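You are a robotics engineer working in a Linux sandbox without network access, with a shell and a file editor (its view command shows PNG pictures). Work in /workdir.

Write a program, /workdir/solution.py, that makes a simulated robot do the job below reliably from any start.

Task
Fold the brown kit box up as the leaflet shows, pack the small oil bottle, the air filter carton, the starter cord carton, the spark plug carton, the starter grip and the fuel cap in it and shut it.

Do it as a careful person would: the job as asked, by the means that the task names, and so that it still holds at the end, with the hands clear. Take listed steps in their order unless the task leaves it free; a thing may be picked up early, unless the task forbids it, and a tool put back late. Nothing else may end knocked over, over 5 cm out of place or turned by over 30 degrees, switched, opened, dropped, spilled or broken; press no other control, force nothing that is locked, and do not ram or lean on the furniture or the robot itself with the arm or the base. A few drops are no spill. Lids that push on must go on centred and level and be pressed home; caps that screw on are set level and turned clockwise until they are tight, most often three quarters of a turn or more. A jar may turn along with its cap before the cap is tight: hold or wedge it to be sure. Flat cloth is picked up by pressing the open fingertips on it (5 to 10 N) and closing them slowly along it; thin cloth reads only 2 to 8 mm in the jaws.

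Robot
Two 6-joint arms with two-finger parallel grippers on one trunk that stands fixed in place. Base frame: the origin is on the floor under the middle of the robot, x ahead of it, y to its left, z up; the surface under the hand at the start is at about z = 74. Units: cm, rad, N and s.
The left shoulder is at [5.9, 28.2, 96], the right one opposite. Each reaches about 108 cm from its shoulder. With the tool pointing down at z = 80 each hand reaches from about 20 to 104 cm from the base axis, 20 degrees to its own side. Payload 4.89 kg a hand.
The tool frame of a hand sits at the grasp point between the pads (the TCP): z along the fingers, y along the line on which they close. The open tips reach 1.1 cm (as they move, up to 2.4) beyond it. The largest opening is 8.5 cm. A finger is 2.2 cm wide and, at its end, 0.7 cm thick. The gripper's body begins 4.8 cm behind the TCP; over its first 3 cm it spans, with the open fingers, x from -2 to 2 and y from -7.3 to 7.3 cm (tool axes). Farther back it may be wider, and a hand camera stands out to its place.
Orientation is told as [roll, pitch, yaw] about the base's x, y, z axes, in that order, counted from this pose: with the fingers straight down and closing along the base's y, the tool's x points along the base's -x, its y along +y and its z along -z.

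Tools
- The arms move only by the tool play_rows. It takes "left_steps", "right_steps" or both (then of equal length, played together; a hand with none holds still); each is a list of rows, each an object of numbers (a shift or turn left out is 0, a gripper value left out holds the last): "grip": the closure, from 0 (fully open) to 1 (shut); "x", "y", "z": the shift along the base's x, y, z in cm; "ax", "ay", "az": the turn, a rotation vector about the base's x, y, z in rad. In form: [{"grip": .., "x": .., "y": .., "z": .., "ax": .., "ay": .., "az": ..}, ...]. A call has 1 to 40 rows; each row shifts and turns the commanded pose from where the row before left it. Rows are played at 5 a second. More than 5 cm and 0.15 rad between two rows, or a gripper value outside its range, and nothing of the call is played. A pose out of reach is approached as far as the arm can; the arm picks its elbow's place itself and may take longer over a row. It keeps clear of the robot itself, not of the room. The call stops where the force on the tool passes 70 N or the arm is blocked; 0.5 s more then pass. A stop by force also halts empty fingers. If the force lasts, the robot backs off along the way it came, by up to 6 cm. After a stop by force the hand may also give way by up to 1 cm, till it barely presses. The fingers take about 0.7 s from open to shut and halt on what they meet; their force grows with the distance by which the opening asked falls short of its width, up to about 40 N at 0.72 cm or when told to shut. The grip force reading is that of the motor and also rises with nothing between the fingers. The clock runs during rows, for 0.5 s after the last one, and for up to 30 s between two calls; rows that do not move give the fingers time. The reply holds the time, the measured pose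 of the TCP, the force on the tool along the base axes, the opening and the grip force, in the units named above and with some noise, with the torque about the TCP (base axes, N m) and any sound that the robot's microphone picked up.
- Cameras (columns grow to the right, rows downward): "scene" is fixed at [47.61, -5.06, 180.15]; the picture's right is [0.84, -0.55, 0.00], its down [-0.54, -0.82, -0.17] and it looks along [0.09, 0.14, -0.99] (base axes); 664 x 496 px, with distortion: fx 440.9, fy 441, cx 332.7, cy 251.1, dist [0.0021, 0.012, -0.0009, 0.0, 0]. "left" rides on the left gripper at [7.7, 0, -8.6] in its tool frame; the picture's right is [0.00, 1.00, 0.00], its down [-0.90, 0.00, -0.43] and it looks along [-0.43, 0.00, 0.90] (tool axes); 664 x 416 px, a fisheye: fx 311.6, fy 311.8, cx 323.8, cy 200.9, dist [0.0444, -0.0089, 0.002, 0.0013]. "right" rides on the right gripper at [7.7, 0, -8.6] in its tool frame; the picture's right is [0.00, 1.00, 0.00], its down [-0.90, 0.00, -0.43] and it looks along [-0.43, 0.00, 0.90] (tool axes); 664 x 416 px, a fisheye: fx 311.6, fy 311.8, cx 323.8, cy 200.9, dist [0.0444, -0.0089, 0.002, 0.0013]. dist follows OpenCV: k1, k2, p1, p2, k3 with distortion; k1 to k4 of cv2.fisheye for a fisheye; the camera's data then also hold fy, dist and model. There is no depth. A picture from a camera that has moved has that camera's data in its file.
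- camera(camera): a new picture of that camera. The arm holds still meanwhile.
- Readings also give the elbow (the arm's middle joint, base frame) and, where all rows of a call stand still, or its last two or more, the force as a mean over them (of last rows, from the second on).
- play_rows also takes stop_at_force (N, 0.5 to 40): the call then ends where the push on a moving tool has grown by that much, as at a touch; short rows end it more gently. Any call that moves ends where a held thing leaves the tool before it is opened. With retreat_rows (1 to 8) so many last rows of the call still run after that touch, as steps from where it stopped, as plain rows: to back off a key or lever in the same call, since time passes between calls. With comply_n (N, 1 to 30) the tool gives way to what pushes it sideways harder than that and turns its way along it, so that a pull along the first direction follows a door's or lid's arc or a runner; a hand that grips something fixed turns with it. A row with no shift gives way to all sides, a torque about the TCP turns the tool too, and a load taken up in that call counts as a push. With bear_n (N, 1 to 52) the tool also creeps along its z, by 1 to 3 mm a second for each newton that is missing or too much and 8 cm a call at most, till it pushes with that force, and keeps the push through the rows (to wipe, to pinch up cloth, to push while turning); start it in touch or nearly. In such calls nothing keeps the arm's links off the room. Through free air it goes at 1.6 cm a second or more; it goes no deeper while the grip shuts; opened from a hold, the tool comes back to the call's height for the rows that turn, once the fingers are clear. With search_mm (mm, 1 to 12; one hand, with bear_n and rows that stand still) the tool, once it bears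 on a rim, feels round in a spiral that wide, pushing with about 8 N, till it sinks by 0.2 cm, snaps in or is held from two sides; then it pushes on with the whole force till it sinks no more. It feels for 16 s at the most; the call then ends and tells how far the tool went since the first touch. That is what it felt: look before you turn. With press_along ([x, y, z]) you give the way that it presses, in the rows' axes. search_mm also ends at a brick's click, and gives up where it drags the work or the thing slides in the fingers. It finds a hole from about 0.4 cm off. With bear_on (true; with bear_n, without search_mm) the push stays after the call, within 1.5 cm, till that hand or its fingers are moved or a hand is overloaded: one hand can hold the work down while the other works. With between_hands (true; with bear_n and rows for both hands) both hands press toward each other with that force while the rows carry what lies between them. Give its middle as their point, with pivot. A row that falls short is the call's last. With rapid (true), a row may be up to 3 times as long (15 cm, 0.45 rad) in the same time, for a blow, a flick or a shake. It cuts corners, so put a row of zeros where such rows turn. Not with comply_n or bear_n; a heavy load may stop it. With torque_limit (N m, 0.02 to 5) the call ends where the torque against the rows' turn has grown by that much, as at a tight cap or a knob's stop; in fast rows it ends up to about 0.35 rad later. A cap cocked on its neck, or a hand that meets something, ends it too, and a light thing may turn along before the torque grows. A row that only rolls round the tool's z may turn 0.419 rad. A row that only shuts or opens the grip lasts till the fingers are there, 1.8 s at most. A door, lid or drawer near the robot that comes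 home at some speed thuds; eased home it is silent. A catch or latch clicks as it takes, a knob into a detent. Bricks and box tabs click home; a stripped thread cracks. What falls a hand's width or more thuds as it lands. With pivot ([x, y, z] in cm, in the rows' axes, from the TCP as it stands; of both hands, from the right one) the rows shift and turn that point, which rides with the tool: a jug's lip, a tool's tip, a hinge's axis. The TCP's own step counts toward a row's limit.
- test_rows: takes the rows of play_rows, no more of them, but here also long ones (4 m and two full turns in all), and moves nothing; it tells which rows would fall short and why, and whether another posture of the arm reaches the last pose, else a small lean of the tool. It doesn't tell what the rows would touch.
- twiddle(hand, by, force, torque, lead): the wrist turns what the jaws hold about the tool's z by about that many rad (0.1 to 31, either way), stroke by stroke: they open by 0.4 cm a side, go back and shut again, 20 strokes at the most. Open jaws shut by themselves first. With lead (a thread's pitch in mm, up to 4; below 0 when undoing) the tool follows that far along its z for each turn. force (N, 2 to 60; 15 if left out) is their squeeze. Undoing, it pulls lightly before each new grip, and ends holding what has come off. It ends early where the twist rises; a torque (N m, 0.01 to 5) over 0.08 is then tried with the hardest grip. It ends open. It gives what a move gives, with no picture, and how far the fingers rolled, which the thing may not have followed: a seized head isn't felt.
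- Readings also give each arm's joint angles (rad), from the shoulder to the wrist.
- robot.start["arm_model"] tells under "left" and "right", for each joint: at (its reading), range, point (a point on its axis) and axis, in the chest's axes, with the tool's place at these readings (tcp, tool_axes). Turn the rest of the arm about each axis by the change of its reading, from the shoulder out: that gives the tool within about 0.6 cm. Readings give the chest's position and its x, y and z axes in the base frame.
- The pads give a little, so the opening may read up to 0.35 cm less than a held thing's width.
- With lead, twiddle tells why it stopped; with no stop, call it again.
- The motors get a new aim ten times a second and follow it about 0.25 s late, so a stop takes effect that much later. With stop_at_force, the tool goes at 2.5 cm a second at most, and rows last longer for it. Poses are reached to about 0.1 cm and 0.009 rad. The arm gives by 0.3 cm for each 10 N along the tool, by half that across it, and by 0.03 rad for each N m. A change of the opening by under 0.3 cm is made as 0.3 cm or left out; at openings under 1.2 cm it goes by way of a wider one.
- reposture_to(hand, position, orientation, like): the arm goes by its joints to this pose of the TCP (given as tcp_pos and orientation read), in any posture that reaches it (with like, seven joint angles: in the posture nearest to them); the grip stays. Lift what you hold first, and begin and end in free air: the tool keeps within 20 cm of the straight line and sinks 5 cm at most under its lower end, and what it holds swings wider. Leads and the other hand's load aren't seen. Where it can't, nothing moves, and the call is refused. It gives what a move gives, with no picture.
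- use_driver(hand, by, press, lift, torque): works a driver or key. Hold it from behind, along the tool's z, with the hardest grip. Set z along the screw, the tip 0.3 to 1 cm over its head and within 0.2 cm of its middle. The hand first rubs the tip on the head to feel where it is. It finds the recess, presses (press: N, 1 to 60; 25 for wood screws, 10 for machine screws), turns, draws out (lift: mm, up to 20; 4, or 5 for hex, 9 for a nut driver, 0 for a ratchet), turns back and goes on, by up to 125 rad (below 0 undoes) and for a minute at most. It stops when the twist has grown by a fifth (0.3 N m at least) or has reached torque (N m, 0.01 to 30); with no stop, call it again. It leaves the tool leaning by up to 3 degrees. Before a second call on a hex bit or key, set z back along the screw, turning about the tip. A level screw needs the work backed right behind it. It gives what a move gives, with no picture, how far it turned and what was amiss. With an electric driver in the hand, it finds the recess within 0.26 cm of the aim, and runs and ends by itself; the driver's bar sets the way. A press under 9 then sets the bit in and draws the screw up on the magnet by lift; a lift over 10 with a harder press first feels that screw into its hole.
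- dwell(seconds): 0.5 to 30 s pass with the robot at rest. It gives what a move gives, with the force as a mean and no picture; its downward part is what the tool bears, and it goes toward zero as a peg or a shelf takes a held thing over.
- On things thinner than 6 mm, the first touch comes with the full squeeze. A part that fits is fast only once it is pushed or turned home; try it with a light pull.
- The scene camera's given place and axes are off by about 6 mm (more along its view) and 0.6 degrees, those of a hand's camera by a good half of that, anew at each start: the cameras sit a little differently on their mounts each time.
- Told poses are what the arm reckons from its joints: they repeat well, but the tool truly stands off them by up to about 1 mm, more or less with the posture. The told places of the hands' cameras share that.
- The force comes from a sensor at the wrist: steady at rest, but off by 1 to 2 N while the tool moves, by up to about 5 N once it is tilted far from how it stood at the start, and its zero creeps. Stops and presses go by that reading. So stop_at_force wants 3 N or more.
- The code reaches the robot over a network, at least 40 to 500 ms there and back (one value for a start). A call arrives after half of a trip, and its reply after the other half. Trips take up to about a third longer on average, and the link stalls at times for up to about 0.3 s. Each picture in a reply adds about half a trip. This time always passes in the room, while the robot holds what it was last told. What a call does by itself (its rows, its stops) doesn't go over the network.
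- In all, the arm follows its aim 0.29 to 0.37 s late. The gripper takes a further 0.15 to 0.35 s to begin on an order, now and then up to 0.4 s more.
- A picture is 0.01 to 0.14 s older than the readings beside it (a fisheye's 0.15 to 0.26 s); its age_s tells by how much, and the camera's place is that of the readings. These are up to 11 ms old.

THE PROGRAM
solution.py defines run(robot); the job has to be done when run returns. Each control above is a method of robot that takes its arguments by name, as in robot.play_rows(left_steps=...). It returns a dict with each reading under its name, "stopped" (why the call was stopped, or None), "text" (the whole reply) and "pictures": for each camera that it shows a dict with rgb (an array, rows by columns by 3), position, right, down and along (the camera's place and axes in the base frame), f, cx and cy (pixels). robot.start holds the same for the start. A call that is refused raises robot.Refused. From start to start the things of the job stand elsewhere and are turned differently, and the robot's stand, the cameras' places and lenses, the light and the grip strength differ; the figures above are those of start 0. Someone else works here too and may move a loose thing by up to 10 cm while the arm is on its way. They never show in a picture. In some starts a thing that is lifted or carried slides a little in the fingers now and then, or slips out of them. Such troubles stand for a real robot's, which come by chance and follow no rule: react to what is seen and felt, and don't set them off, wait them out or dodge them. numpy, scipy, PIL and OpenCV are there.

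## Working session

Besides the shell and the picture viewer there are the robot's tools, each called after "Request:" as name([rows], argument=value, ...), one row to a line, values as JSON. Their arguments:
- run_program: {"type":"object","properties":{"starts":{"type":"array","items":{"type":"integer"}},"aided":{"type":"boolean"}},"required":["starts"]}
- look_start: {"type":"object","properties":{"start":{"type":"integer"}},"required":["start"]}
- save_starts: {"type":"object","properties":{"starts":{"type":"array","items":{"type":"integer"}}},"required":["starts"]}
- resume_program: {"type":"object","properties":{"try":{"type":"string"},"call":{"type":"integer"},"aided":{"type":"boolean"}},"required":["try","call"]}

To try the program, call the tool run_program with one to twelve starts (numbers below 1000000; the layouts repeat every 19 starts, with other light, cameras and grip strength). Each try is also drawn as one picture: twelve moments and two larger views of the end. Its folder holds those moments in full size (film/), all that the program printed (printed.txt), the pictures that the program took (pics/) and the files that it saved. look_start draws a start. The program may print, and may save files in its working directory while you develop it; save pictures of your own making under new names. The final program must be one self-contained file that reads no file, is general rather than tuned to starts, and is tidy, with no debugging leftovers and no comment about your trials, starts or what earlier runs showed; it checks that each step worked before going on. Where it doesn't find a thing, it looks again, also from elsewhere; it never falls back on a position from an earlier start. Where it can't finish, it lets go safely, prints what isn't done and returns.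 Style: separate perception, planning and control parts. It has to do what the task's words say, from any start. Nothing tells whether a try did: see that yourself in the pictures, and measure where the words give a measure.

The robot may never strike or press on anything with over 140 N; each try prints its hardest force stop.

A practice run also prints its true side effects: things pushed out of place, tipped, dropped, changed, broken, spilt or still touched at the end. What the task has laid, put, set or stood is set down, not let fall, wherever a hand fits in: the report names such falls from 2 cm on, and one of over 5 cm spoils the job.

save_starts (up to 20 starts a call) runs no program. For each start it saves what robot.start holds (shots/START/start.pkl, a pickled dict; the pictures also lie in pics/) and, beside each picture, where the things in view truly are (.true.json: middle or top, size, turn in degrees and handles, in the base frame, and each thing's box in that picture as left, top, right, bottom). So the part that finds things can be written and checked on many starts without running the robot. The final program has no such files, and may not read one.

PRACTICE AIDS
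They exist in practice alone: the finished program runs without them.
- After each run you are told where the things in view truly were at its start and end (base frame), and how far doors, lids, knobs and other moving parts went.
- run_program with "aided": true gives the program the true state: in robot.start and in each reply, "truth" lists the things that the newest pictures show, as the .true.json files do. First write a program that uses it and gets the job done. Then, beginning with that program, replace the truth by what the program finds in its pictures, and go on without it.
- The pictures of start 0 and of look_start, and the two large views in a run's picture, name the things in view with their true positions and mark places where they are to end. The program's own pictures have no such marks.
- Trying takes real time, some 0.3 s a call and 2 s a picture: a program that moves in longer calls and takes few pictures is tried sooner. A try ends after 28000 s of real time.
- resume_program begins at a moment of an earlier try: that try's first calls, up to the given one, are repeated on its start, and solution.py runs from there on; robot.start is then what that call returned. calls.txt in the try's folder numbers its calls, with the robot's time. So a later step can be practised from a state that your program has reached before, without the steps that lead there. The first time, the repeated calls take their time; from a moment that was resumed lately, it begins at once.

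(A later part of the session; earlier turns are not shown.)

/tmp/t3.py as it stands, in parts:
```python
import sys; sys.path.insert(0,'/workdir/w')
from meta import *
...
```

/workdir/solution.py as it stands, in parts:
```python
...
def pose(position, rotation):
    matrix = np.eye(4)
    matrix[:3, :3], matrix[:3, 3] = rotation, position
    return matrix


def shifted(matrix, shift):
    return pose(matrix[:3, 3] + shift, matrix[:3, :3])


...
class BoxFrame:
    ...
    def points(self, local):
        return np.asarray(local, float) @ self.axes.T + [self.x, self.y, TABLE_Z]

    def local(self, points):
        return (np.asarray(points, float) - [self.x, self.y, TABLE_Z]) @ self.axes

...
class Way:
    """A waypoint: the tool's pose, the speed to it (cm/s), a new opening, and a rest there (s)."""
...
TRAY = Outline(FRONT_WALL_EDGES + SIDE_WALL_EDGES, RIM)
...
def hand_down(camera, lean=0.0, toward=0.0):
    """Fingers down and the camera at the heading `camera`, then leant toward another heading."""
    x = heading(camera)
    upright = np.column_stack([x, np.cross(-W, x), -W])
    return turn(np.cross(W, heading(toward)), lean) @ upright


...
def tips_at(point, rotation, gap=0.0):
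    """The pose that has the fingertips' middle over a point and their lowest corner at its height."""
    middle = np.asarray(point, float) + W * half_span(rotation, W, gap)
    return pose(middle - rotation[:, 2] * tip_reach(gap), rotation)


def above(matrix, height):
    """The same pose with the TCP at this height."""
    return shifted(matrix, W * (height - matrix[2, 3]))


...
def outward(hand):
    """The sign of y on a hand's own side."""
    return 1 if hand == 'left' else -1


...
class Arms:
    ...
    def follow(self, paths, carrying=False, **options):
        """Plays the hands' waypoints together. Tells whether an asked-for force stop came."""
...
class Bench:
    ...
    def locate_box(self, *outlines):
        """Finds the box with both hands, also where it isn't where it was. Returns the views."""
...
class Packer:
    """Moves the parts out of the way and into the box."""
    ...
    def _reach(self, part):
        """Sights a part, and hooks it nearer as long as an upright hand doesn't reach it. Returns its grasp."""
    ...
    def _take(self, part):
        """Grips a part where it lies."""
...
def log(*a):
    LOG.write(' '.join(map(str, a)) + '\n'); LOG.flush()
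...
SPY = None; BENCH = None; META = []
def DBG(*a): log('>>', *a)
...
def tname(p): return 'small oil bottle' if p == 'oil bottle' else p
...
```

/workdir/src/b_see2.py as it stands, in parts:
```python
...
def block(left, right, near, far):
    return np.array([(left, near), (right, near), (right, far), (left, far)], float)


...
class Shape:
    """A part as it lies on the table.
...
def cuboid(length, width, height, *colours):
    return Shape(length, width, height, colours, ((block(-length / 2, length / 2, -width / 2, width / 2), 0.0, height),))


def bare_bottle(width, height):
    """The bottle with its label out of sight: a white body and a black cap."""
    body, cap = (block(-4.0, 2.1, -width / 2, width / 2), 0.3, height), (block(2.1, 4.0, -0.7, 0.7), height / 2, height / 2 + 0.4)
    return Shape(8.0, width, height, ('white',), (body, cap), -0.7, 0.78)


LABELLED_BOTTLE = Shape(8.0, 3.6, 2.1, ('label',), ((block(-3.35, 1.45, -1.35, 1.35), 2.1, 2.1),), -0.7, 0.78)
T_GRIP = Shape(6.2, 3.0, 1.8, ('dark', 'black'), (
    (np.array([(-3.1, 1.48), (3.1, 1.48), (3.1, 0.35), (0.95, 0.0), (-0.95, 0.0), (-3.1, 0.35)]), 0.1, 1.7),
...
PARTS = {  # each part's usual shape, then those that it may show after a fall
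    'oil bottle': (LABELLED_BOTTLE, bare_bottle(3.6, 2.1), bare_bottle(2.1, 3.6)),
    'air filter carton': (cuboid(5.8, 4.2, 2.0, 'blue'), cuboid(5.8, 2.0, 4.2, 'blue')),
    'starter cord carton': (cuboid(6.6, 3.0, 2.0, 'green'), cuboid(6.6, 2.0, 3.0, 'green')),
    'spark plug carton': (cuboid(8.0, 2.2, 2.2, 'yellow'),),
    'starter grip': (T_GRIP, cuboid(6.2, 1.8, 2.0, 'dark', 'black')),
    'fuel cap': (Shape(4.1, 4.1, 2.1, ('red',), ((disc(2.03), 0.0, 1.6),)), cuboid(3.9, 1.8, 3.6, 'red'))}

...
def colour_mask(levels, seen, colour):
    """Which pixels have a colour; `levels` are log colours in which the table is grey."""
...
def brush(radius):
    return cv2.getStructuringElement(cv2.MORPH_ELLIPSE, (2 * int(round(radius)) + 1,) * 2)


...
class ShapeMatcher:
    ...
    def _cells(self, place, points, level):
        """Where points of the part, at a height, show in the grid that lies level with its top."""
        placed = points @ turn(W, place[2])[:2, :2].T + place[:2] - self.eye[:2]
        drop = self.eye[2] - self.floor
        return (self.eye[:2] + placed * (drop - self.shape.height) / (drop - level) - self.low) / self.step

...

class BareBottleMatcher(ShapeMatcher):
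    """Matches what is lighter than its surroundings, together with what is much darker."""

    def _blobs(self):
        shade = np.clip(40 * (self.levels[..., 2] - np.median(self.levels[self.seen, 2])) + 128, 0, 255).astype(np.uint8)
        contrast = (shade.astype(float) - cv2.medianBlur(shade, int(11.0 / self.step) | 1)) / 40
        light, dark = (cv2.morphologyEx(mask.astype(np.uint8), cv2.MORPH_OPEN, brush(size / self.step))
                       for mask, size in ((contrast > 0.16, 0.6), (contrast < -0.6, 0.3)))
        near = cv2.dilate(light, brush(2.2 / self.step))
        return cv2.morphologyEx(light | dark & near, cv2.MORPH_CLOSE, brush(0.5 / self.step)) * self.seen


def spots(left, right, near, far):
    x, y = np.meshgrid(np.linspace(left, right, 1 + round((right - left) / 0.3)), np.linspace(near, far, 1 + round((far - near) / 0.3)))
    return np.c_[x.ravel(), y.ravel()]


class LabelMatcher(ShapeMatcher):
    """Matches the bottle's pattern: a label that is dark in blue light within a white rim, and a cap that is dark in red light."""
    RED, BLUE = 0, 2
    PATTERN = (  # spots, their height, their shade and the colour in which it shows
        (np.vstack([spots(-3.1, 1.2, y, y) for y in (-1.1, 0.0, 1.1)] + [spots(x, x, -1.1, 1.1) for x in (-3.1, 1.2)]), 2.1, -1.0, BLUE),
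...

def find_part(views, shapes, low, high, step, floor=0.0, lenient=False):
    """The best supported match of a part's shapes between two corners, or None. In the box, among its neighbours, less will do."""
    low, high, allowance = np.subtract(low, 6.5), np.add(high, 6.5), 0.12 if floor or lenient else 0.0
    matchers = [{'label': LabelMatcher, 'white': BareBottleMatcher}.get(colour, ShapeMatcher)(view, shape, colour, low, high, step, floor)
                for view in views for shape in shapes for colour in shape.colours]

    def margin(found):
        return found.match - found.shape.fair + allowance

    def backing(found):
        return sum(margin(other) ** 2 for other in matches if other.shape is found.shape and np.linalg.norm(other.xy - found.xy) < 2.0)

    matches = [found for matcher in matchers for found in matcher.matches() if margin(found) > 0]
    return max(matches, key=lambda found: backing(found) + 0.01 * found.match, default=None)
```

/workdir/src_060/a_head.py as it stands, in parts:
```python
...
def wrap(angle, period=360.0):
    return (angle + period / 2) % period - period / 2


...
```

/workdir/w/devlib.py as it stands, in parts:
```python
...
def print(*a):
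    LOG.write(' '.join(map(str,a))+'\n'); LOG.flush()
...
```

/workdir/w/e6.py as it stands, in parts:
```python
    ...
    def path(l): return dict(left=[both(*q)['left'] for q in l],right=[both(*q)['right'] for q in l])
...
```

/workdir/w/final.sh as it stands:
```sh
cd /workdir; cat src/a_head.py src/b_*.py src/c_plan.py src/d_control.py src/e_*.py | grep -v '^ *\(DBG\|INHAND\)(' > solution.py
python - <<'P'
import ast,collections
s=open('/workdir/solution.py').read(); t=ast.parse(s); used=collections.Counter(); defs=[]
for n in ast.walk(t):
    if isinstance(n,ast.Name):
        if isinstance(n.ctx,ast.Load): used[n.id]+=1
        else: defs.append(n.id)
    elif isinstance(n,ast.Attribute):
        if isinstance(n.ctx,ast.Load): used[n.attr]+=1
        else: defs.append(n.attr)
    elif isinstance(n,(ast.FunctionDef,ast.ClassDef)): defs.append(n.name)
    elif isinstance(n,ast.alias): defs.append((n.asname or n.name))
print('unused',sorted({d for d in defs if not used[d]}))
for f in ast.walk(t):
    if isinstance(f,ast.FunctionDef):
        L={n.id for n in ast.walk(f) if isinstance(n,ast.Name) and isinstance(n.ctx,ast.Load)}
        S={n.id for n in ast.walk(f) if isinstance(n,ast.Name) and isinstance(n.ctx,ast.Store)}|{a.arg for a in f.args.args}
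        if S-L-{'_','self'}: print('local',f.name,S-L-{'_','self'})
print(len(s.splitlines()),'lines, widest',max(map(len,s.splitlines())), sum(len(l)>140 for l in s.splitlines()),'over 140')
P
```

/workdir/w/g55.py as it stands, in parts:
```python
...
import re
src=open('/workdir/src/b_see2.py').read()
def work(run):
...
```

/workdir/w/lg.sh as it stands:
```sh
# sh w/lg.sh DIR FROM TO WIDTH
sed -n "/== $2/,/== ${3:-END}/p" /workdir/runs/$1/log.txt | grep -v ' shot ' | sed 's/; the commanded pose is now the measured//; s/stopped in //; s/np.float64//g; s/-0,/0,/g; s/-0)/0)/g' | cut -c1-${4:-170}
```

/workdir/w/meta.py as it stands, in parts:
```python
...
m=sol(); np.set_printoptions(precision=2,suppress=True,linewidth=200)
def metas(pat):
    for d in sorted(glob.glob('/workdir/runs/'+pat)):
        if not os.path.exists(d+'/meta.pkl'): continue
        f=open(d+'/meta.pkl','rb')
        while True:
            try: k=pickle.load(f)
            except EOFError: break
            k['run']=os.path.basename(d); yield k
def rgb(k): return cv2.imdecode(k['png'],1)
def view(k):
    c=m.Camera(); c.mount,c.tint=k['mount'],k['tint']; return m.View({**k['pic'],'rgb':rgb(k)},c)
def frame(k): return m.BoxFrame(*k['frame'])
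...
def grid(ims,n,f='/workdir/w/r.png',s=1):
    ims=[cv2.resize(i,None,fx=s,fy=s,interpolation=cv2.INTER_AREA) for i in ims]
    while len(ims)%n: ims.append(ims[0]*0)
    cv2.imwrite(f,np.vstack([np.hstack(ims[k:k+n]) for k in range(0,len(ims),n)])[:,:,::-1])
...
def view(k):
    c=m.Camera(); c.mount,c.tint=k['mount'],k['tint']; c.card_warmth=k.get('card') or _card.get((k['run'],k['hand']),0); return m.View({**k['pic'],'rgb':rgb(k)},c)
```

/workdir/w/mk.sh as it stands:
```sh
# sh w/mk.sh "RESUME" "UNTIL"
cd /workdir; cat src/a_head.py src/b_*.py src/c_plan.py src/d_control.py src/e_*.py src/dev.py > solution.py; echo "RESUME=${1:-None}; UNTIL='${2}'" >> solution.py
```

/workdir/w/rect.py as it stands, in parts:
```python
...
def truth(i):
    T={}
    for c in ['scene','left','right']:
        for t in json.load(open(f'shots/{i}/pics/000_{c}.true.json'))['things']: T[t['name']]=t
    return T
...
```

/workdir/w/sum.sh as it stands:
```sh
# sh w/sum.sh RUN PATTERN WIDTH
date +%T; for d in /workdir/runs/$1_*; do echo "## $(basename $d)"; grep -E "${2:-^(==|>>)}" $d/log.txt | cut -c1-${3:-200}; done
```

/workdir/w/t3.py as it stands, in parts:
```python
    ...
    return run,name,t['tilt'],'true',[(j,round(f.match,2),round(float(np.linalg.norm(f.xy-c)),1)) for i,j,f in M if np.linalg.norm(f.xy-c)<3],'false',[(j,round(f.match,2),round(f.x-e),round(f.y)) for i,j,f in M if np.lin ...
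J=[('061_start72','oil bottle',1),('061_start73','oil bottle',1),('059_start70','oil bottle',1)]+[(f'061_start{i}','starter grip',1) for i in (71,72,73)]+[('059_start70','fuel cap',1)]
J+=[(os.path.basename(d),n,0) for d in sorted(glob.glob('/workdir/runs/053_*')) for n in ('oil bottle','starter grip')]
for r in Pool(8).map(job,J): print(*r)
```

```bash
cd /workdir; python - <<'P'
import sys,re
sys.path.insert(0,'/workdir/w'); from ed import *
f='b_see2.py'
cut(f,'class BareBottleMatcher','def spots(left','')
cut(f,'def bare_bottle','LABELLED_BOTTLE =','''def bottle(width, height, colour, mark, fair):
    return Shape(8.0, width, height, (colour,), ((mark, height, height),), -0.7, fair)


''')
sub(f,"LABELLED_BOTTLE = Shape(8.0, 3.6, 2.1, ('label',), ((block(-3.35, 1.45, -1.35, 1.35), 2.1, 2.1),), -0.7, 0.78)\n","BOTTLE_LABEL, BOTTLE_CAP = block(-3.35, 1.45, -1.35, 1.35), block(2.7, 4.0, -0.75, 0.75)\n")
sub(f,"(LABELLED_BOTTLE, bare_bottle(3.6, 2.1), bare_bottle(2.1, 3.6)),","""(bottle(3.6, 2.1, 'label', BOTTLE_LABEL, 0.78), bottle(3.6, 2.1, 'white', BOTTLE_CAP, 0.75),
                   bottle(2.1, 3.6, 'white', BOTTLE_CAP, 0.75)),""")
sub(f,'''def find_part(''','''class BareBottleMatcher(ShapeMatcher):
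    """Matches the bottle with its label out of sight: an evenly light body with darker surroundings, next to the black cap."""

    def _blobs(self):
        return cv2.morphologyEx(colour_mask(self.levels, self.seen, 'black').astype(np.uint8), cv2.MORPH_OPEN, brush(0.3 / self.step))

    def _score(self, place):
        def blue(points, level=self.shape.height):
            return ndimage.map_coordinates(self.levels[..., 2], self._cells(place, points, level).T[::-1], order=1)

        def rim(half, rear):
            return [blue(spots(rear, 1.4, y, y)) for y in (half, -half)] + [blue(spots(rear, rear, -half, half))]

        body = np.concatenate(rim(self.shape.width / 2 - 0.35, -3.6))
        white = np.percentile(body, 70)
        sides = [np.clip((white - side) / 0.2, 0, 1).mean() for side in rim(self.shape.width / 2 + 0.3, -4.3)]
        cap = np.clip((white - blue(spots(3.05, 3.65, -0.4, 0.4), self.shape.height / 2 + 0.4)) / 1.0, 0, 1).mean()
        return float(np.clip(1.2 - abs(body - white) / 0.3, 0, 1).mean() * (np.mean(sides) + min(sides)) / 2 * cap)


def find_part(''')
P
cd w; sed -i "s/for n in ('oil bottle','starter grip')\]/for n in ('oil bottle',)]/; s/+\[(f'061_start{i}','starter grip',1) for i in (71,72,73)\]//" t3.py; time python t3.py
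```

```text
061_start72 oil bottle 90 true [] false []
061_start73 oil bottle 90 true [(2, 1.0, 0.6), (2, 1.0, 0.5)] false []
059_start70 oil bottle 180 true [(1, 0.84, 0.2), (1, 0.98, 0.1), (1, 0.83, 0.2), (1, 1.0, 0.1)] false []
059_start70 fuel cap 92 true [(1, 0.7, 0.3), (0, 0.73, 0.9), (1, 0.73, 0.2)] false []
053_start54 oil bottle 0 true [] false [(0, 0.93, 18, -32), (0, 0.9, 18, -32), (0, 0.92, 18, -32), (1, 0.94, 18, -32), (0, 0.94, 18, -32), (1, 0.97, 18, -32)]
053_start56 oil bottle 0 true [(0, 0.89, 0.1), (1, 0.89, 0.1), (0, 0.76, 0.1), (0, 0.91, 0.1), (0, 0.94, 0.1), (1, 0.89, 0.2)] false []
053_start60 oil bottle 0 true [(0, 0.92, 0.2), (0, 0.93, 0.2), (0, 0.93, 0.2), (0, 0.94, 0.0), (1, 1.0, 0.1)] false []
053_start61 oil bottle 0 true [(0, 0.92, 0.1), (1, 0.75, 0.1), (0, 0.79, 0.2), (1, 0.9, 0.2), (0, 0.96, 0.1), (1, 0.97, 0.3)] false []
053_start62 oil bottle 0 true [(0, 0.93, 0.2), (0, 0.95, 0.2)] false []
053_start63 oil bottle 0 true [] false [(0, 0.93, 13, -35), (0, 0.86, 13, -35), (0, 0.96, 13, -35), (0, 0.93, 13, -35), (1, 0.96, 13, -35)]
053_start65 oil bottle 0 true [(0, 0.95, 0.2), (0, 0.86, 0.3), (0, 0.94, 0.1), (1, 0.79, 0.1), (0, 0.95, 0.2), (1, 0.95, 0.1)] false []
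053_start66 oil bottle 0 true [(0, 0.95, 0.1), (0, 0.94, 0.2), (0, 0.95, 0.3), (1, 0.75, 0.4)] false []
053_start67 oil bottle 0 true [] false [(0, 0.95, 15, -26), (0, 0.92, 15, -27), (0, 0.96, 15, -27), (0, 0.94, 15, -27), (1, 0.99, 15, -27)]
053_start68 oil bottle 0 true [] false [(0, 0.94, 6, -19), (1, 0.99, 6, -19), (0, 0.87, 6, -19), (0, 0.95, 6, -19)]
053_start69 oil bottle 0 true [] false [(0, 0.86, 19, -26), (1, 0.84, 19, -26), (0, 0.8, 19, -26), (0, 0.89, 19, -26), (1, 0.94, 20, -26), (0, 0.91, 20, -26), (1, 0.91, 20, -27)]
053_start70 oil bottle 0 true [] false [(0, 0.95, 26, -25), (1, 0.96, 27, -25), (0, 0.93, 27, -26), (0, 0.96, 26, -26), (0, 0.95, 26, -26), (1, 1.0, 26, -26)]
real	0m32.376s
user	0m59.652s
sys	0m3.302s
```

```bash
cd /workdir/w; cat > t4.py <<'P'
from meta import *
for run in ('061_start71','061_start72','061_start73','059_start70','053_start70','053_start62','053_start63'):
  for k in metas(run):
    if 'look_round' in k['by'] or 'look' in k['by'] or k['gap']<8: continue
    for name in m.PARTS:
        t=k['truth']['small oil bottle' if 'oil' in name else name]; c=np.array(t['centre'][:2])
        if np.linalg.norm(c-k['tool'][:2,3])<(3 if '059' not in run else 13) and name in ('oil bottle','starter grip','fuel cap') and (t['tilt']>20 or name!='fuel cap'):
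            v=view(k); o=[]
            for sh in m.PARTS[name]:
                f=m.find_part([v],(sh,),c-12,c+12,.08,0,True); o.append(f and '%.2f(%.1f,%d)'%(f.match,np.linalg.norm(f.xy-c),m.wrap(f.heading-t['yaw'],180)))
            print(run[4:],k['n'],name,t['tilt'],o)
P
python t4.py
```

```text
start71 13 oil bottle 0 ['0.96(0.3,0)', '0.93(0.2,1)', None]
start71 32 starter grip 0 ['0.89(0.2,0)', '0.70(0.6,0)']
start71 55 oil bottle 0 ['0.97(0.1,0)', '1.00(0.1,0)', None]
start71 76 starter grip 90 ['0.74(0.7,0)', '0.83(0.4,1)']
start71 83 fuel cap 180 ['0.95(0.2,-84)', '0.77(0.3,45)']
start72 13 oil bottle 0 ['0.96(0.1,0)', None, None]
start72 31 starter grip 0 ['0.89(0.1,0)', '0.69(0.6,0)']
start72 54 oil bottle 90 [None, None, '1.00(0.2,0)']
start72 75 starter grip 90 ['0.69(0.8,-1)', '0.77(0.2,0)']
start72 81 fuel cap 180 ['0.94(0.3,-39)', '0.79(0.2,69)']
start73 13 oil bottle 0 ['0.97(0.2,0)', None, None]
start73 17 oil bottle 90 [None, None, None]
start73 33 starter grip 0 ['0.91(0.0,0)', '0.69(0.7,-1)']
start73 56 oil bottle 90 [None, None, '1.00(0.5,0)']
start73 77 starter grip 90 ['0.70(0.7,0)', '0.87(0.3,0)']
start73 84 fuel cap 164 ['0.94(0.2,-77)', '0.77(0.2,57)']
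start70 130 oil bottle 0 ['0.97(0.3,0)', '0.96(0.4,1)', None]
start70 138 starter grip 0 ['0.92(0.3,0)', '0.71(0.5,0)']
start70 182 fuel cap 92 [None, '0.81(0.3,0)']
start70 13 oil bottle 0 ['0.96(0.3,0)', '0.94(0.3,0)', None]
start70 130 oil bottle 0 ['0.97(0.3,0)', '0.94(0.4,3)', None]
start70 190 starter grip 0 ['0.85(0.4,1)', '0.69(1.1,1)']
start62 122 oil bottle 0 ['0.98(0.2,0)', '1.00(0.1,-1)', None]
start62 182 starter grip 0 ['0.85(0.2,0)', '0.70(0.4,0)']
start63 13 oil bottle 0 ['0.97(0.0,0)', '0.93(0.3,1)', None]
start63 130 oil bottle 0 ['0.96(0.0,0)', '0.93(0.2,1)', None]
start63 190 starter grip 0 ['0.89(0.2,0)', '0.71(0.4,0)']
```

```bash
cd /workdir; cat > w/side.py <<'P'

# dev: stand parts on their sides before packing
_pack0 = Packer.pack
def _pack_sides(s):
    b = s.bench; A = s.arms; b.locate_box(TRAY)
    for part, u, v, mode in SIDES:
        g = s._reach(part); h = g.hand; sh = g.shape; f = b.parts[part]; o = outward(h) * 90
        spot = b.frame.points([u, v, 0])[:2]
        if mode == 'flip':
            g = s._take(part); wide = sh.width; P = g.pose; T = pose(np.r_[spot, 74 + 14], hand_down(o, 72, 180))
        else:
            cam = 150 * outward(h); cam += wrap(f.heading + 90 - cam, 180); wide = sh.length
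            P = tips_at(np.r_[f.xy, 74.4], hand_down(cam), wide)
            A.follow({h: [Way(shifted(P, W * 5), gap=min(8.5, wide + 1.5), rest=.6), Way(P, 4), Way(P, gap=wide - .7, rest=1.2)]})
            T = tips_at(np.r_[spot, 74 + sh.width / 2 + .3], hand_down(o, 72, o), wide)
        A.follow({h: [Way(above(P, 74 + 14)), Way(pose(np.r_[spot, 74 + 14], hand_down(o))), Way(above(T, 74 + 14))]})
        if mode != 'flip': A.follow({h: [Way(above(T, 74 + 7)), Way(T, 2.5)]}, stop_at_force=6.)
        T = A.aim[h]
        A.follow({h: [Way(T, gap=8.5, rest=1.2), Way(above(T, 74 + 16), 8), Way(pose(np.r_[spot, 74 + 22], hand_down(o)), rest=.4)]})
        s.holding = None; b.view(h); t = SPY.truth[tname(part)]; DBG('DROPPED', part, b.frame.local(t['centre']), t['tilt'])
        b.fallen.add(part); b.parts.pop(part, None)
    log('== dropped call', SPY.n)
    return _pack0(s)
Packer.pack = _pack_sides
P
sh w/mk.sh "('053_start70','pack')"; echo "SIDES=[(BOTTLE,-17,40,'flip'),(FILTER,-10,-29,'side'),(CORD,-22,-36,'side'),(GRIP,-24,38,'side'),(CAP,-4,44,'side')]" >> solution.py; cat w/side.py >> solution.py
```

```text
(no output)
```

Request:
resume_program(try="053_start70", call=124, aided=true)

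```text
start 70: the program ran to its end; ended at 898 s after 218 calls; force stops 0; side effects: none; picture: runs/062_start70/film.png
truly, at the start (base frame, cm): brown kit box middle [55.4, 10.7, 74.1], turned 169.0 degrees; small oil bottle middle [66.2, -25.4, 75.0], turned -119.0 degrees; brown kit box inside top [55.3, 10.6, 74.3], turned 169.0 degrees; air filter carton middle [61.3, 36.6, 75.0], turned 173.0 degrees; starter cord carton middle [78.8, 43.3, 75.0], turned 60.0 degrees; spark plug carton middle [51.5, 37.2, 75.1], turned 164.0 degrees; starter grip middle [82.2, -32.2, 74.9], turned -67.0 degrees; fuel cap middle [57.7, -36.4, 75.0], turned 24.0 degrees; brown kit box inner wall middle [58.7, 26.9, 74.1], turned to -0.0 degrees (shut 90.0, open 0.0); brown kit box wall top middle [58.1, 24.1, 74.1], turned to -0.0 degrees (shut 90.0, open 0.0); brown kit box front wall middle [57.5, 21.3, 74.1], turned to -0.0 degrees (shut 90.0, open 0.0); brown kit box left front ear middle [70.5, 18.7, 74.1], turned to -0.0 degrees (shut 90.0, open 0.0); brown kit box left lid wing middle [63.1, -12.5, 74.1], turned to 0.0 degrees (shut 90.0, open 0.0); brown kit box right front ear middle [44.6, 23.9, 74.1], turned to -0.0 degrees (shut 90.0, open 0.0); brown kit box lid flap middle [49.3, -19.3, 74.1], turned to 0.0 degrees (shut 90.0, open 0.0); brown kit box left side middle [68.3, 8.1, 74.1], turned to 0.0 degrees (shut 90.0, open 0.0)
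truly, at the end (base frame, cm): brown kit box middle [52.9, 7.7, 74.1], turned -179.0 degrees; small oil bottle middle [57.8, 4.9, 75.3], turned -179.0 degrees; brown kit box inside top [52.9, 7.6, 74.3], turned -179.0 degrees; air filter carton middle [46.9, 4.9, 76.4], turned -178.0 degrees; starter cord carton middle [58.6, 10.4, 75.8], turned -89.0 degrees; spark plug carton middle [51.1, 9.6, 75.4], turned 91.0 degrees; starter grip middle [46.7, 10.8, 75.2], turned 92.0 degrees; fuel cap middle [56.0, -60.4, 76.0], turned 102.0 degrees; short shank middle [53.8, -79.5, 82.7], turned -90.0 degrees; short shank middle [53.8, -85.1, 82.7], turned -90.0 degrees; brown kit box wall top middle [52.7, 15.6, 79.3], turned to 90.1 degrees (shut 90.0, open 0.0); short shank middle [53.8, -90.7, 82.7], turned -90.0 degrees; brown kit box front wall middle [52.7, 15.9, 76.7], turned to 89.4 degrees (shut 90.0, open 0.0); brown kit box inner wall middle [52.7, 15.2, 76.7], turned to 89.1 degrees (shut 90.0, open 0.0); shank stand middle [52.3, -87.9, 75.8], turned -90.0 degrees; brown kit box left side middle [63.5, 8.0, 76.7], turned to 90.0 degrees (shut 90.0, open 0.0)
truly, parts that move: brown kit box inner wall turns from 90 (shut) to 0 (open) degrees: -0 at the start, -0 to 89.1 on the way, 89.1 at the end; brown kit box wall top turns from 90 (shut) to 0 (open) degrees: -0 at the start, -0 to 90.1 on the way, 90.1 at the end; brown kit box front wall turns from 90 (shut) to 0 (open) degrees: -0 at the start, -0 to 89.4 on the way, 89.4 at the end; brown kit box left front ear turns from 90 (shut) to 0 (open) degrees: -0 at the start, -0 to 89.6 on the way, 89.6 at the end; brown kit box left lid wing turns from 90 (shut) to 0 (open) degrees: 0 at the start, 0 to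 96.8 on the way, 96.8 at the end; brown kit box right front ear turns from 90 (shut) to 0 (open) degrees: -0 at the start, -0 to 89.6 on the way, 89.6 at the end; brown kit box lid flap turns from 90 (shut) to 0 (open) degrees: 0 at the start, 0 to 48.9 on the way, 48.9 at the end; brown kit box left side turns from 90 (shut) to 0 (open) degrees: 0 at the start, 0 to 90 on the way, 90 at the end
Stopped because the fuel cap could not be gripped. Not done: packing, shutting the lid.
```

```bash
cd /workdir; sh w/sum.sh 062 '>> (DROPPED|find|inhand)|^==' 150 | sed 's/np.float64//g; s/array//'
```

```text
15:59:32
## 062_start70
== pack call 124 t 370 err(0.3,0.1,0.3) 
>> find oil bottle -0.1,-0.3,0/0.97 (([-15.07,  35.85,   1.  ]), 60, 0)
>> find oil bottle -0.0,-0.3,0/0.97 (([-15.07,  35.85,   1.  ]), 60, 0)
>> DROPPED oil bottle [-39.7   38.96   1.  ] 180
>> find air filter carton -0.0,0.3,0/0.94 (([ -9.18, -28.72,   1.  ]), -8, 0)
>> DROPPED air filter carton [-10.01 -30.2    2.1 ] 90
>> find starter cord carton 0.1,0.0,0/0.95 (([-26.84, -34.98,   1.  ]), 59, 0)
>> DROPPED starter cord carton [-22.4  -37.59   1.5 ] 90
>> find starter grip 0.4,-0.2,1/0.84 (([-28.26,  40.58,   0.9 ]), -68, 0)
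>> DROPPED starter grip [-25.63  41.71   0.9 ] 180
>> find fuel cap -0.1,-0.2,0/0.94 (([-3.76, 44.17,  1.  ]), 23, 0)
>> DROPPED fuel cap [-1.41 70.22  2.  ] 92
== dropped call 171
>> find oil bottle#1 -0.1,-0.4,1/0.98 (([-39.67,  39.  ,   1.  ]), 59, 180)
>> inhand oil bottle [ 0.35 -0.01  1.82] planned 0.7 tilt 180
>> find oil bottle NONE (([-4.91,  2.91,  1.3 ]), 0, 180)
>> find oil bottle#1 -0.7,-0.3,1/0.92 (([-4.91,  2.91,  1.3 ]), 0, 180)
>> find air filter carton#1 -0.2,0.3,0/0.82 (([-10.04, -30.17,   2.1 ]), -1, 90)
>> inhand air filter carton [-0.1  -0.09  0.76] planned 0.0 tilt 90
>> find air filter carton#1 -0.1,-0.1,-3/0.94 (([5.98, 2.65, 2.4 ]), 1, 90)
>> find starter cord carton#1 -0.2,0.2,0/0.94 (([-22.44, -37.55,   1.5 ]), 3, 90)
>> inhand starter cord carton [-0.27 -0.07  1.5 ] planned 0.0 tilt 90
>> find starter cord carton#1 0.3,-0.2,0/0.88 (([-5.83, -2.57,  1.8 ]), 90, 90)
>> find spark plug carton -0.0,0.3,0/0.91 (([  0.57, -29.54,   1.1 ]), -17, 0)
>> inhand spark plug carton [-0.28 -0.05  1.8 ] planned -0.0 tilt 0
>> find spark plug carton -0.0,-0.1,1/0.82 (([ 1.68, -1.97,  1.4 ]), 90, 0)
>> find starter grip#0 -0.2,-0.1,0/0.89 (([-25.66,  41.72,   0.9 ]), -2, 180)
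>> inhand starter grip [-0.25  0.04  2.01] planned -0.0 tilt 180
>> find starter grip#0 -0.1,0.1,-1/0.83 (([ 6.03, -3.28,  1.2 ]), -90, 180)
>> find fuel cap NONE (([-1.32, 70.24,  2.  ]), -82, 92)
>> find fuel cap#1 0.2,-0.6,0/0.79 (([-1.32, 70.24,  2.  ]), -82, 92)
>> find fuel cap#1 0.2,-0.7,0/0.78 (([-1.42, 70.25,  2.  ]), -82, 92)
>> find fuel cap#1 0.1,-0.5,0/0.77 (([-1.35, 69.14,  2.  ]), -82, 92)
>> find fuel cap#1 0.2,-0.7,-1/0.76 (([-1.28, 68.14,  2.  ]), -81, 92)
== FAIL pack Trouble('the fuel cap could not be gripped') lf=49 rlw=99 llw=97 wt=90 fw=89 iw=89 rfe=90 box=(52.9, 7.7, 74.1, -179.0, 0) bw=34 rbe=89 l
== END t 898 lf=49 rlw=99 llw=97 wt=90 fw=89 iw=89 rfe=90 box=(52.9, 7.7, 74.1, -179.0, 0) bw=34 rbe=89 lbe=90 lfe=90 ls=90 rs=89
== parts oil[-4.9, 2.9, 1.3] filt[6.0, 2.7, 2.4] cord[-5.7, -2.6, 1.8] plug[1.8, -1.9, 1.4] star[6.1, -3.2, 1.2] fuel[-1.9, 68.1, 2.0]
```

```bash
cd /workdir; sh w/lg.sh 062_start70 pack END 150 | tail -34 | head -28; cd w; python - <<'P'
from meta import *
K=list(metas('062_start70'))[-4:]
grid([rgb(k)[60:330,170:480] for k in K],4,s=1.3); print(K[-1]['truth']['fuel cap'])
P
```

```text
#307  825s L(-30.0,-29.5,34.0) F(0,0,0) g8.5/0 R(-28.0,46.4,34.0) F(-1,0,-1) g8.5/0 
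#310  829s L(-14.1,-34.0,34.0) F(0,-1,0) g8.5/0 R(-11.9,50.1,34.0) F(-1,1,-1) g8.5/0 
#313  834s L(-2.9,-34.2,24.0) F(0,-1,1) g8.5/0 
#314  838s R(-1.0,69.7,13.0) F(-1,1,-1) g8.5/0 
>> find fuel cap#1 0.2,-0.6,0/0.79 (array([-1.32, 70.24,  2.  ]), -82, 92)
#316  840s R(-1.5,70.9,7.0) F(-1,1,-1) g3.4/0 
#317  843s R(-1.5,70.9,2.9) F(-1,1,-1) g3.4/0 
#318  846s R(-1.5,71.0,2.9) F(-1,1,-1) g2.1/30 
#319  849s R(-1.5,70.9,12.9) F(-1,0,-1) g3.1/0 
#320  850s L(-2.9,-34.2,24.0) F(0,-1,0) g8.5/0 
#321  852s R(-1.5,70.9,12.9) F(-1,1,-1) g8.5/0 
>> find fuel cap#1 0.2,-0.7,0/0.78 (array([-1.42, 70.25,  2.  ]), -82, 92)
#323  855s R(-1.6,70.9,7.0) F(-1,1,0) g3.5/0 
#324  858s R(-1.6,70.9,2.8) F(-1,0,-1) g3.5/0 
#325  860s R(-1.6,70.9,2.8) F(-1,1,0) g2.1/27 
#326  863s R(-1.6,70.9,12.8) F(-1,1,-1) g3.1/0 
#327  865s L(-2.9,-34.2,24.0) F(0,-1,0) g8.5/0 
#328  867s R(-1.6,70.9,12.9) F(-1,1,-1) g8.5/0 
>> find fuel cap#1 0.1,-0.5,0/0.77 (array([-1.35, 69.14,  2.  ]), -82, 92)
#330  869s R(-1.4,69.6,7.0) F(-1,1,-1) g3.5/0 
#331  872s R(-1.5,69.7,2.9) F(-1,1,-1) g3.5/0 
#332  875s R(-1.5,69.7,2.9) F(-1,1,-1) g2.1/27 
#333  878s R(-1.5,69.7,12.9) F(-1,0,-1) g3.0/0 
#334  879s L(-2.9,-34.2,24.0) F(0,0,0) g8.5/0 
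#335  881s R(-1.4,69.6,12.9) F(-1,1,-1) g8.5/0 
>> find fuel cap#1 0.2,-0.7,-1/0.76 (array([-1.28, 68.14,  2.  ]), -81, 92)
#337  884s R(-1.5,68.9,7.0) F(-1,1,-1) g3.4/0 
#338  886s R(-1.4,68.9,2.9) F(-1,1,0) g3.4/0 
{'name': 'fuel cap', 'centre': [55.9, -60.4, 76.0], 'size': [4.1, 4.1, 2.1], 'yaw': 101.0, 'tilt': 92, 'foot_top_z': [73.1, 78.9]}
```

View /workdir/w/r.png

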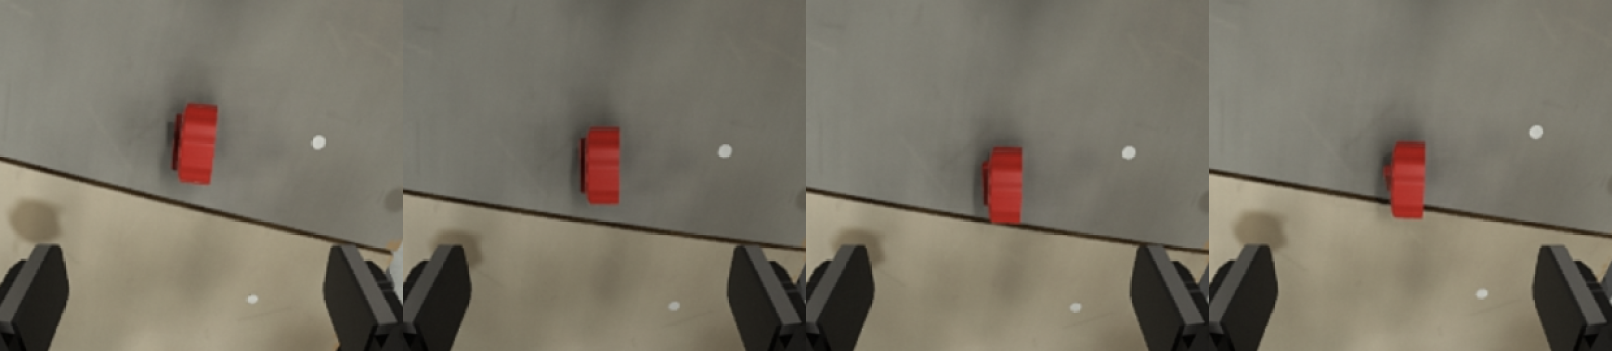

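```bash
cd /workdir/w; python - <<'P'
from meta import *
K=list(metas('062_start70'))[-4:]+[k for k in metas('059_start70') if k['n']==182]
F=[k for r in ('061_start71','061_start72','061_start73') for k in metas(r) if k['n'] in (83,81,84) ]
for dims in ((3.9,1.8,3.6),(3.4,2.0,3.4),(3.2,2.0,3.4),(3.4,2.0,3.0),(3.0,2.0,3.6)):
    sh=m.cuboid(*dims,'red'); o=[]
    for k in K+F:
        c=np.array(k['truth']['fuel cap']['centre'][:2]); f=m.find_part([view(k)],(sh,),c-12,c+12,.08,0,True); o.append(f and '%.2f/%.1f'%(f.match,np.linalg.norm(f.xy-c)))
    print(dims,o)
P
```

```text
(3.9, 1.8, 3.6) ['0.79/0.6', '0.78/0.7', '0.78/0.5', '0.76/0.7', '0.81/0.3', '0.77/0.3', '0.79/0.2', '0.77/0.2']
(3.4, 2.0, 3.4) ['0.87/0.3', '0.84/0.4', '0.84/0.3', '0.82/0.4', '0.85/0.3', '0.80/0.4', '0.79/0.2', '0.78/0.3']
(3.2, 2.0, 3.4) ['0.90/0.3', '0.87/0.3', '0.88/0.2', '0.85/0.2', '0.86/0.3', '0.78/0.4', '0.77/0.1', '0.76/0.2']
(3.4, 2.0, 3.0) ['0.91/0.2', '0.89/0.1', '0.89/0.1', '0.87/0.1', '0.87/0.2', '0.76/0.2', '0.76/0.0', '0.75/0.2']
(3.0, 2.0, 3.6) ['0.89/0.3', '0.89/0.3', '0.88/0.2', '0.86/0.2', '0.84/0.2', '0.77/0.4', '0.76/0.2', '0.75/0.3']
```

```bash
cd /workdir; python - <<'P'
import sys,re
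sys.path.insert(0,'/workdir/w'); from ed import *
sub('b_see2.py',"cuboid(3.9, 1.8, 3.6, 'red')","cuboid(3.4, 2.0, 3.0, 'red')")
P
sh w/final.sh; sh w/mk.sh; cp -r src src_063
```

```text
unused ['_', '__init__', 'run']
1807 lines, widest 140 0 over 140
```

Request:
run_program(starts=[75,76,77,78,79,80,81,82,83,84,85,86], aided=true)

```text
start 75: the program ran to its end; ended at 778 s after 325 calls; force stops 0; side effects: none; picture: runs/063_start75/film.png
truly, at the start (base frame, cm): brown kit box middle [69.0, 6.2, 74.1], turned 175.0 degrees; small oil bottle middle [70.5, -35.7, 75.0], turned 114.0 degrees; brown kit box inside top [69.0, 6.0, 74.3], turned 175.0 degrees; air filter carton middle [70.9, 35.7, 75.0], turned 154.0 degrees; starter cord carton middle [59.3, 51.8, 75.0], turned -42.0 degrees; spark plug carton middle [89.4, 43.6, 75.1], turned 46.0 degrees; starter grip middle [87.1, -21.6, 74.9], turned -12.0 degrees; fuel cap middle [87.7, -34.8, 75.0], turned -120.0 degrees; brown kit box inner wall middle [70.3, 22.6, 74.1], turned to -0.0 degrees (shut 90.0, open 0.0); brown kit box wall top middle [70.1, 19.7, 74.1], turned to -0.0 degrees (shut 90.0, open 0.0); brown kit box lid flap middle [66.5, -24.4, 74.1], turned to 0.0 degrees (shut 90.0, open 0.0); brown kit box front wall middle [69.8, 16.9, 74.1], turned to -0.0 degrees (shut 90.0, open 0.0); brown kit box right front ear middle [56.7, 18.0, 74.1], turned to -0.0 degrees (shut 90.0, open 0.0); brown kit box lid middle [67.3, -14.7, 74.1], turned to 0.0 degrees (shut 90.0, open 0.0); brown kit box left front ear middle [83.0, 15.8, 74.1], turned to -0.0 degrees (shut 90.0, open 0.0); brown kit box left lid wing middle [79.4, -16.0, 74.1], turned to 0.0 degrees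 (shut 90.0, open 0.0)
truly, at the end (base frame, cm): brown kit box wall top middle [63.6, 14.4, 79.3], turned to 89.5 degrees (shut 90.0, open 0.0); brown kit box lid middle [63.5, 5.9, 79.3], turned to 92.0 degrees (shut 90.0, open 0.0); brown kit box lid flap middle [63.6, 13.6, 77.3], turned to 87.6 degrees (shut 90.0, open 0.0); brown kit box inner wall middle [63.6, 14.0, 76.8], turned to 89.7 degrees (shut 90.0, open 0.0); brown kit box front wall middle [63.6, 14.8, 76.7], turned to 89.4 degrees (shut 90.0, open 0.0); brown kit box back wall middle [63.3, -1.7, 76.7], turned to 87.5 degrees (shut 90.0, open 0.0); brown kit box right lid wing middle [53.4, 6.4, 77.4], turned to 94.7 degrees (shut 90.0, open 0.0); brown kit box left side middle [74.2, 6.4, 76.7], turned to 89.2 degrees (shut 90.0, open 0.0); brown kit box right side middle [52.8, 6.7, 76.7], turned to 89.2 degrees (shut 90.0, open 0.0); box leaflet middle [98.7, 16.7, 87.3], turned -90.0 degrees
truly, parts that move: brown kit box inner wall turns from 90 (shut) to 0 (open) degrees: -0 at the start, -0 to 109.3 on the way, 89.7 at the end; brown kit box wall top turns from 90 (shut) to 0 (open) degrees: -0 at the start, -0 to 97.6 on the way, 89.5 at the end; brown kit box lid flap turns from 90 (shut) to 0 (open) degrees: 0 at the start, 0 to 121.7 on the way, 87.6 at the end; brown kit box front wall turns from 90 (shut) to 0 (open) degrees: -0 at the start, -0 to 90.4 on the way, 89.4 at the end; brown kit box right front ear turns from 90 (shut) to 0 (open) degrees: -0 at the start, -46.3 to 157.5 on the way, 89.6 at the end; brown kit box lid turns from 90 (shut) to 0 (open) degrees: 0 at the start, -0.6 to 92 on the way, 92 at the end; brown kit box left front ear turns from 90 (shut)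 to 0 (open) degrees: -0 at the start, -53.1 to 160.1 on the way, 89.6 at the end; brown kit box left lid wing turns from 90 (shut) to 0 (open) degrees: 0 at the start, 0 to 164.4 on the way, 94.8 at the end
The box is folded, packed and shut.

start 76: the program ran to its end; ended at 709 s after 262 calls; force stops 0; side effects: none; picture: runs/063_start76/film.png
truly, at the start (base frame, cm): brown kit box middle [68.6, 5.3, 74.1], turned -144.0 degrees; small oil bottle middle [61.6, -22.2, 75.0], turned 160.0 degrees; brown kit box inside top [68.7, 5.2, 74.3], turned -144.0 degrees; air filter carton middle [68.3, 42.8, 75.0], turned -172.0 degrees; starter cord carton middle [58.7, 36.1, 75.0], turned 86.0 degrees; spark plug carton middle [75.8, 30.7, 75.1], turned 69.0 degrees; starter grip middle [61.5, -40.6, 74.9], turned 167.0 degrees; fuel cap middle [52.4, -13.2, 75.0], turned -36.0 degrees; brown kit box left front ear middle [72.8, 21.8, 74.1], turned to -0.0 degrees (shut 90.0, open 0.0); brown kit box inner wall middle [58.8, 18.5, 74.1], turned to -0.0 degrees (shut 90.0, open 0.0); brown kit box wall top middle [60.5, 16.3, 74.1], turned to -0.0 degrees (shut 90.0, open 0.0); brown kit box front wall middle [62.2, 13.9, 74.1], turned to -0.0 degrees (shut 90.0, open 0.0); brown kit box right back ear middle [64.2, -11.1, 74.1], turned to 0.0 degrees (shut 90.0, open 0.0); brown kit box right lid wing middle [71.3, -19.0, 74.1], turned to 0.0 degrees (shut 90.0, open 0.0); brown kit box left side middle [79.2, 13.1, 74.1], turned to 0.0 degrees (shut 90.0, open 0.0); brown kit box right side middle [57.9, -2.5, 74.1], turned to 0.0 degrees (shut 90.0, open 0.0)
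truly, at the end (base frame, cm): brown kit box wall top middle [62.9, 14.6, 79.3], turned to 90.0 degrees (shut 90.0, open 0.0); brown kit box lid middle [62.9, 6.2, 79.1], turned to 91.5 degrees (shut 90.0, open 0.0); brown kit box lid flap middle [62.9, 13.9, 76.9], turned to 88.6 degrees (shut 90.0, open 0.0); brown kit box front wall middle [62.9, 14.9, 76.7], turned to 89.4 degrees (shut 90.0, open 0.0); brown kit box inner wall middle [62.9, 14.2, 76.7], turned to 89.2 degrees (shut 90.0, open 0.0); brown kit box back wall middle [62.9, -1.4, 76.7], turned to 89.3 degrees (shut 90.0, open 0.0); brown kit box right lid wing middle [52.8, 6.5, 77.2], turned to 94.0 degrees (shut 90.0, open 0.0); brown kit box right side middle [52.2, 6.7, 76.7], turned to 89.3 degrees (shut 90.0, open 0.0); brown kit box left side middle [73.6, 6.8, 76.7], turned to 89.3 degrees (shut 90.0, open 0.0)
truly, parts that move: brown kit box left front ear turns from 90 (shut) to 0 (open) degrees: -0 at the start, -51.4 to 158.7 on the way, 89.6 at the end; brown kit box inner wall turns from 90 (shut) to 0 (open) degrees: -0 at the start, -0 to 109.3 on the way, 89.2 at the end; brown kit box wall top turns from 90 (shut) to 0 (open) degrees: -0 at the start, -0.1 to 97.7 on the way, 90 at the end; brown kit box front wall turns from 90 (shut) to 0 (open) degrees: -0 at the start, -0.1 to 90.5 on the way, 89.4 at the end; brown kit box right back ear turns from 90 (shut) to 0 (open) degrees: 0 at the start, -44.1 to 159.3 on the way, 89.6 at the end; brown kit box right lid wing turns from 90 (shut) to 0 (open) degrees: 0 at the start, 0 to 163.4 on the way, 94 at the end; brown kit box left side turns from 90 (shut) to 0 (open) degrees: 0 at the start, 0 to 152.9 on the way, 89.3 at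 the end; brown kit box right side turns from 90 (shut) to 0 (open) degrees: 0 at the start, 0 to 150.9 on the way, 89.3 at the end
The box is folded, packed and shut.

start 77: the program ran to its end; ended at 717 s after 295 calls; force stops 0; side effects: none; picture: runs/063_start77/film.png
truly, at the start (base frame, cm): brown kit box middle [68.8, 8.1, 74.1], turned -176.0 degrees; small oil bottle middle [52.2, -22.7, 75.0], turned 149.0 degrees; brown kit box inside top [68.8, 8.0, 74.3], turned -176.0 degrees; air filter carton middle [66.3, 44.5, 75.0], turned 85.0 degrees; starter cord carton middle [68.0, 34.6, 75.0], turned 164.0 degrees; spark plug carton middle [53.7, 37.6, 75.1], turned 40.0 degrees; starter grip middle [59.1, -34.7, 74.9], turned 82.0 degrees; fuel cap middle [86.4, -24.9, 75.0], turned 152.0 degrees; brown kit box right lid wing middle [58.1, -13.9, 74.1], turned to 0.0 degrees (shut 90.0, open 0.0); brown kit box right front ear middle [54.9, 18.0, 74.1], turned to -0.0 degrees (shut 90.0, open 0.0); brown kit box right back ear middle [56.3, -3.4, 74.1], turned to 0.0 degrees (shut 90.0, open 0.0); brown kit box right side middle [55.6, 7.2, 74.1], turned to 0.0 degrees (shut 90.0, open 0.0); brown kit box inner wall middle [67.7, 24.6, 74.1], turned to -0.0 degrees (shut 90.0, open 0.0); brown kit box wall top middle [67.9, 21.7, 74.1], turned to -0.0 degrees (shut 90.0, open 0.0); brown kit box front wall middle [68.1, 18.8, 74.1], turned to -0.0 degrees (shut 90.0, open 0.0); brown kit box lid middle [70.2, -12.7, 74.1], turned to 0.0 degrees (shut 90.0, open 0.0)
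truly, at the end (base frame, cm): brown kit box wall top middle [58.6, 15.7, 79.3], turned to 90.3 degrees (shut 90.0, open 0.0); brown kit box lid middle [58.8, 7.4, 79.2], turned to 90.7 degrees (shut 90.0, open 0.0); brown kit box lid flap middle [58.6, 15.0, 77.0], turned to 89.4 degrees (shut 90.0, open 0.0); brown kit box front wall middle [58.6, 16.1, 76.7], turned to 89.4 degrees (shut 90.0, open 0.0); brown kit box inner wall middle [58.6, 15.3, 76.7], turned to 88.9 degrees (shut 90.0, open 0.0); brown kit box back wall middle [59.0, -0.3, 76.7], turned to 89.8 degrees (shut 90.0, open 0.0); brown kit box right lid wing middle [48.7, 7.4, 77.2], turned to 92.5 degrees (shut 90.0, open 0.0); brown kit box right side middle [48.1, 7.6, 76.7], turned to 89.3 degrees (shut 90.0, open 0.0); brown kit box left side middle [69.5, 8.2, 76.7], turned to 89.7 degrees (shut 90.0, open 0.0)
truly, parts that move: brown kit box right lid wing turns from 90 (shut) to 0 (open) degrees: 0 at the start, 0 to 162 on the way, 92.5 at the end; brown kit box right front ear turns from 90 (shut) to 0 (open) degrees: -0 at the start, -28.1 to 157.6 on the way, 89.6 at the end; brown kit box right back ear turns from 90 (shut) to 0 (open) degrees: 0 at the start, -28 to 159.9 on the way, 89.6 at the end; brown kit box right side turns from 90 (shut) to 0 (open) degrees: 0 at the start, 0 to 147 on the way, 89.3 at the end; brown kit box inner wall turns from 90 (shut) to 0 (open) degrees: -0 at the start, -1 to 109.1 on the way, 88.9 at the end; brown kit box wall top turns from 90 (shut) to 0 (open) degrees: -0 at the start, -0 to 97.5 on the way, 90.3 at the end; brown kit box front wall turns from 90 (shut) to 0 (open) degrees: -0 at the start, -0 to 90.5 on the way, 89.4 at the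 end; brown kit box lid turns from 90 (shut) to 0 (open) degrees: 0 at the start, -0.3 to 90.7 on the way, 90.7 at the end
The box is folded, packed and shut.

start 78: the program ran to its end; ended at 618 s after 237 calls; force stops 0; side effects: none; picture: runs/063_start78/film.png
truly, at the start (base frame, cm): brown kit box middle [66.2, 12.3, 74.1], turned 145.0 degrees; small oil bottle middle [70.7, -21.9, 75.0], turned 117.0 degrees; brown kit box inside top [66.1, 12.1, 74.3], turned 145.0 degrees; air filter carton middle [79.7, 44.1, 75.0], turned -143.0 degrees; starter cord carton middle [58.0, 36.5, 75.0], turned -25.0 degrees; spark plug carton middle [50.0, 48.6, 75.1], turned -77.0 degrees; starter grip middle [91.0, -29.2, 74.9], turned -140.0 degrees; fuel cap middle [76.5, -33.9, 75.0], turned 28.0 degrees; brown kit box left lid wing middle [64.1, -12.1, 74.1], turned to 0.0 degrees (shut 90.0, open 0.0); brown kit box left back ear middle [71.0, -4.0, 74.1], turned to 0.0 degrees (shut 90.0, open 0.0); brown kit box lid middle [54.3, -5.0, 74.1], turned to 0.0 degrees (shut 90.0, open 0.0); brown kit box lid flap middle [48.8, -13.0, 74.1], turned to 0.0 degrees (shut 90.0, open 0.0); brown kit box back wall middle [60.1, 3.4, 74.1], turned to -0.0 degrees (shut 90.0, open 0.0); brown kit box right front ear middle [61.4, 28.6, 74.1], turned to -0.0 degrees (shut 90.0, open 0.0); brown kit box right side middle [55.3, 19.8, 74.1], turned to 0.0 degrees (shut 90.0, open 0.0); brown kit box left side middle [77.1, 4.8, 74.1], turned to 0.0 degrees (shut 90.0, open 0.0)
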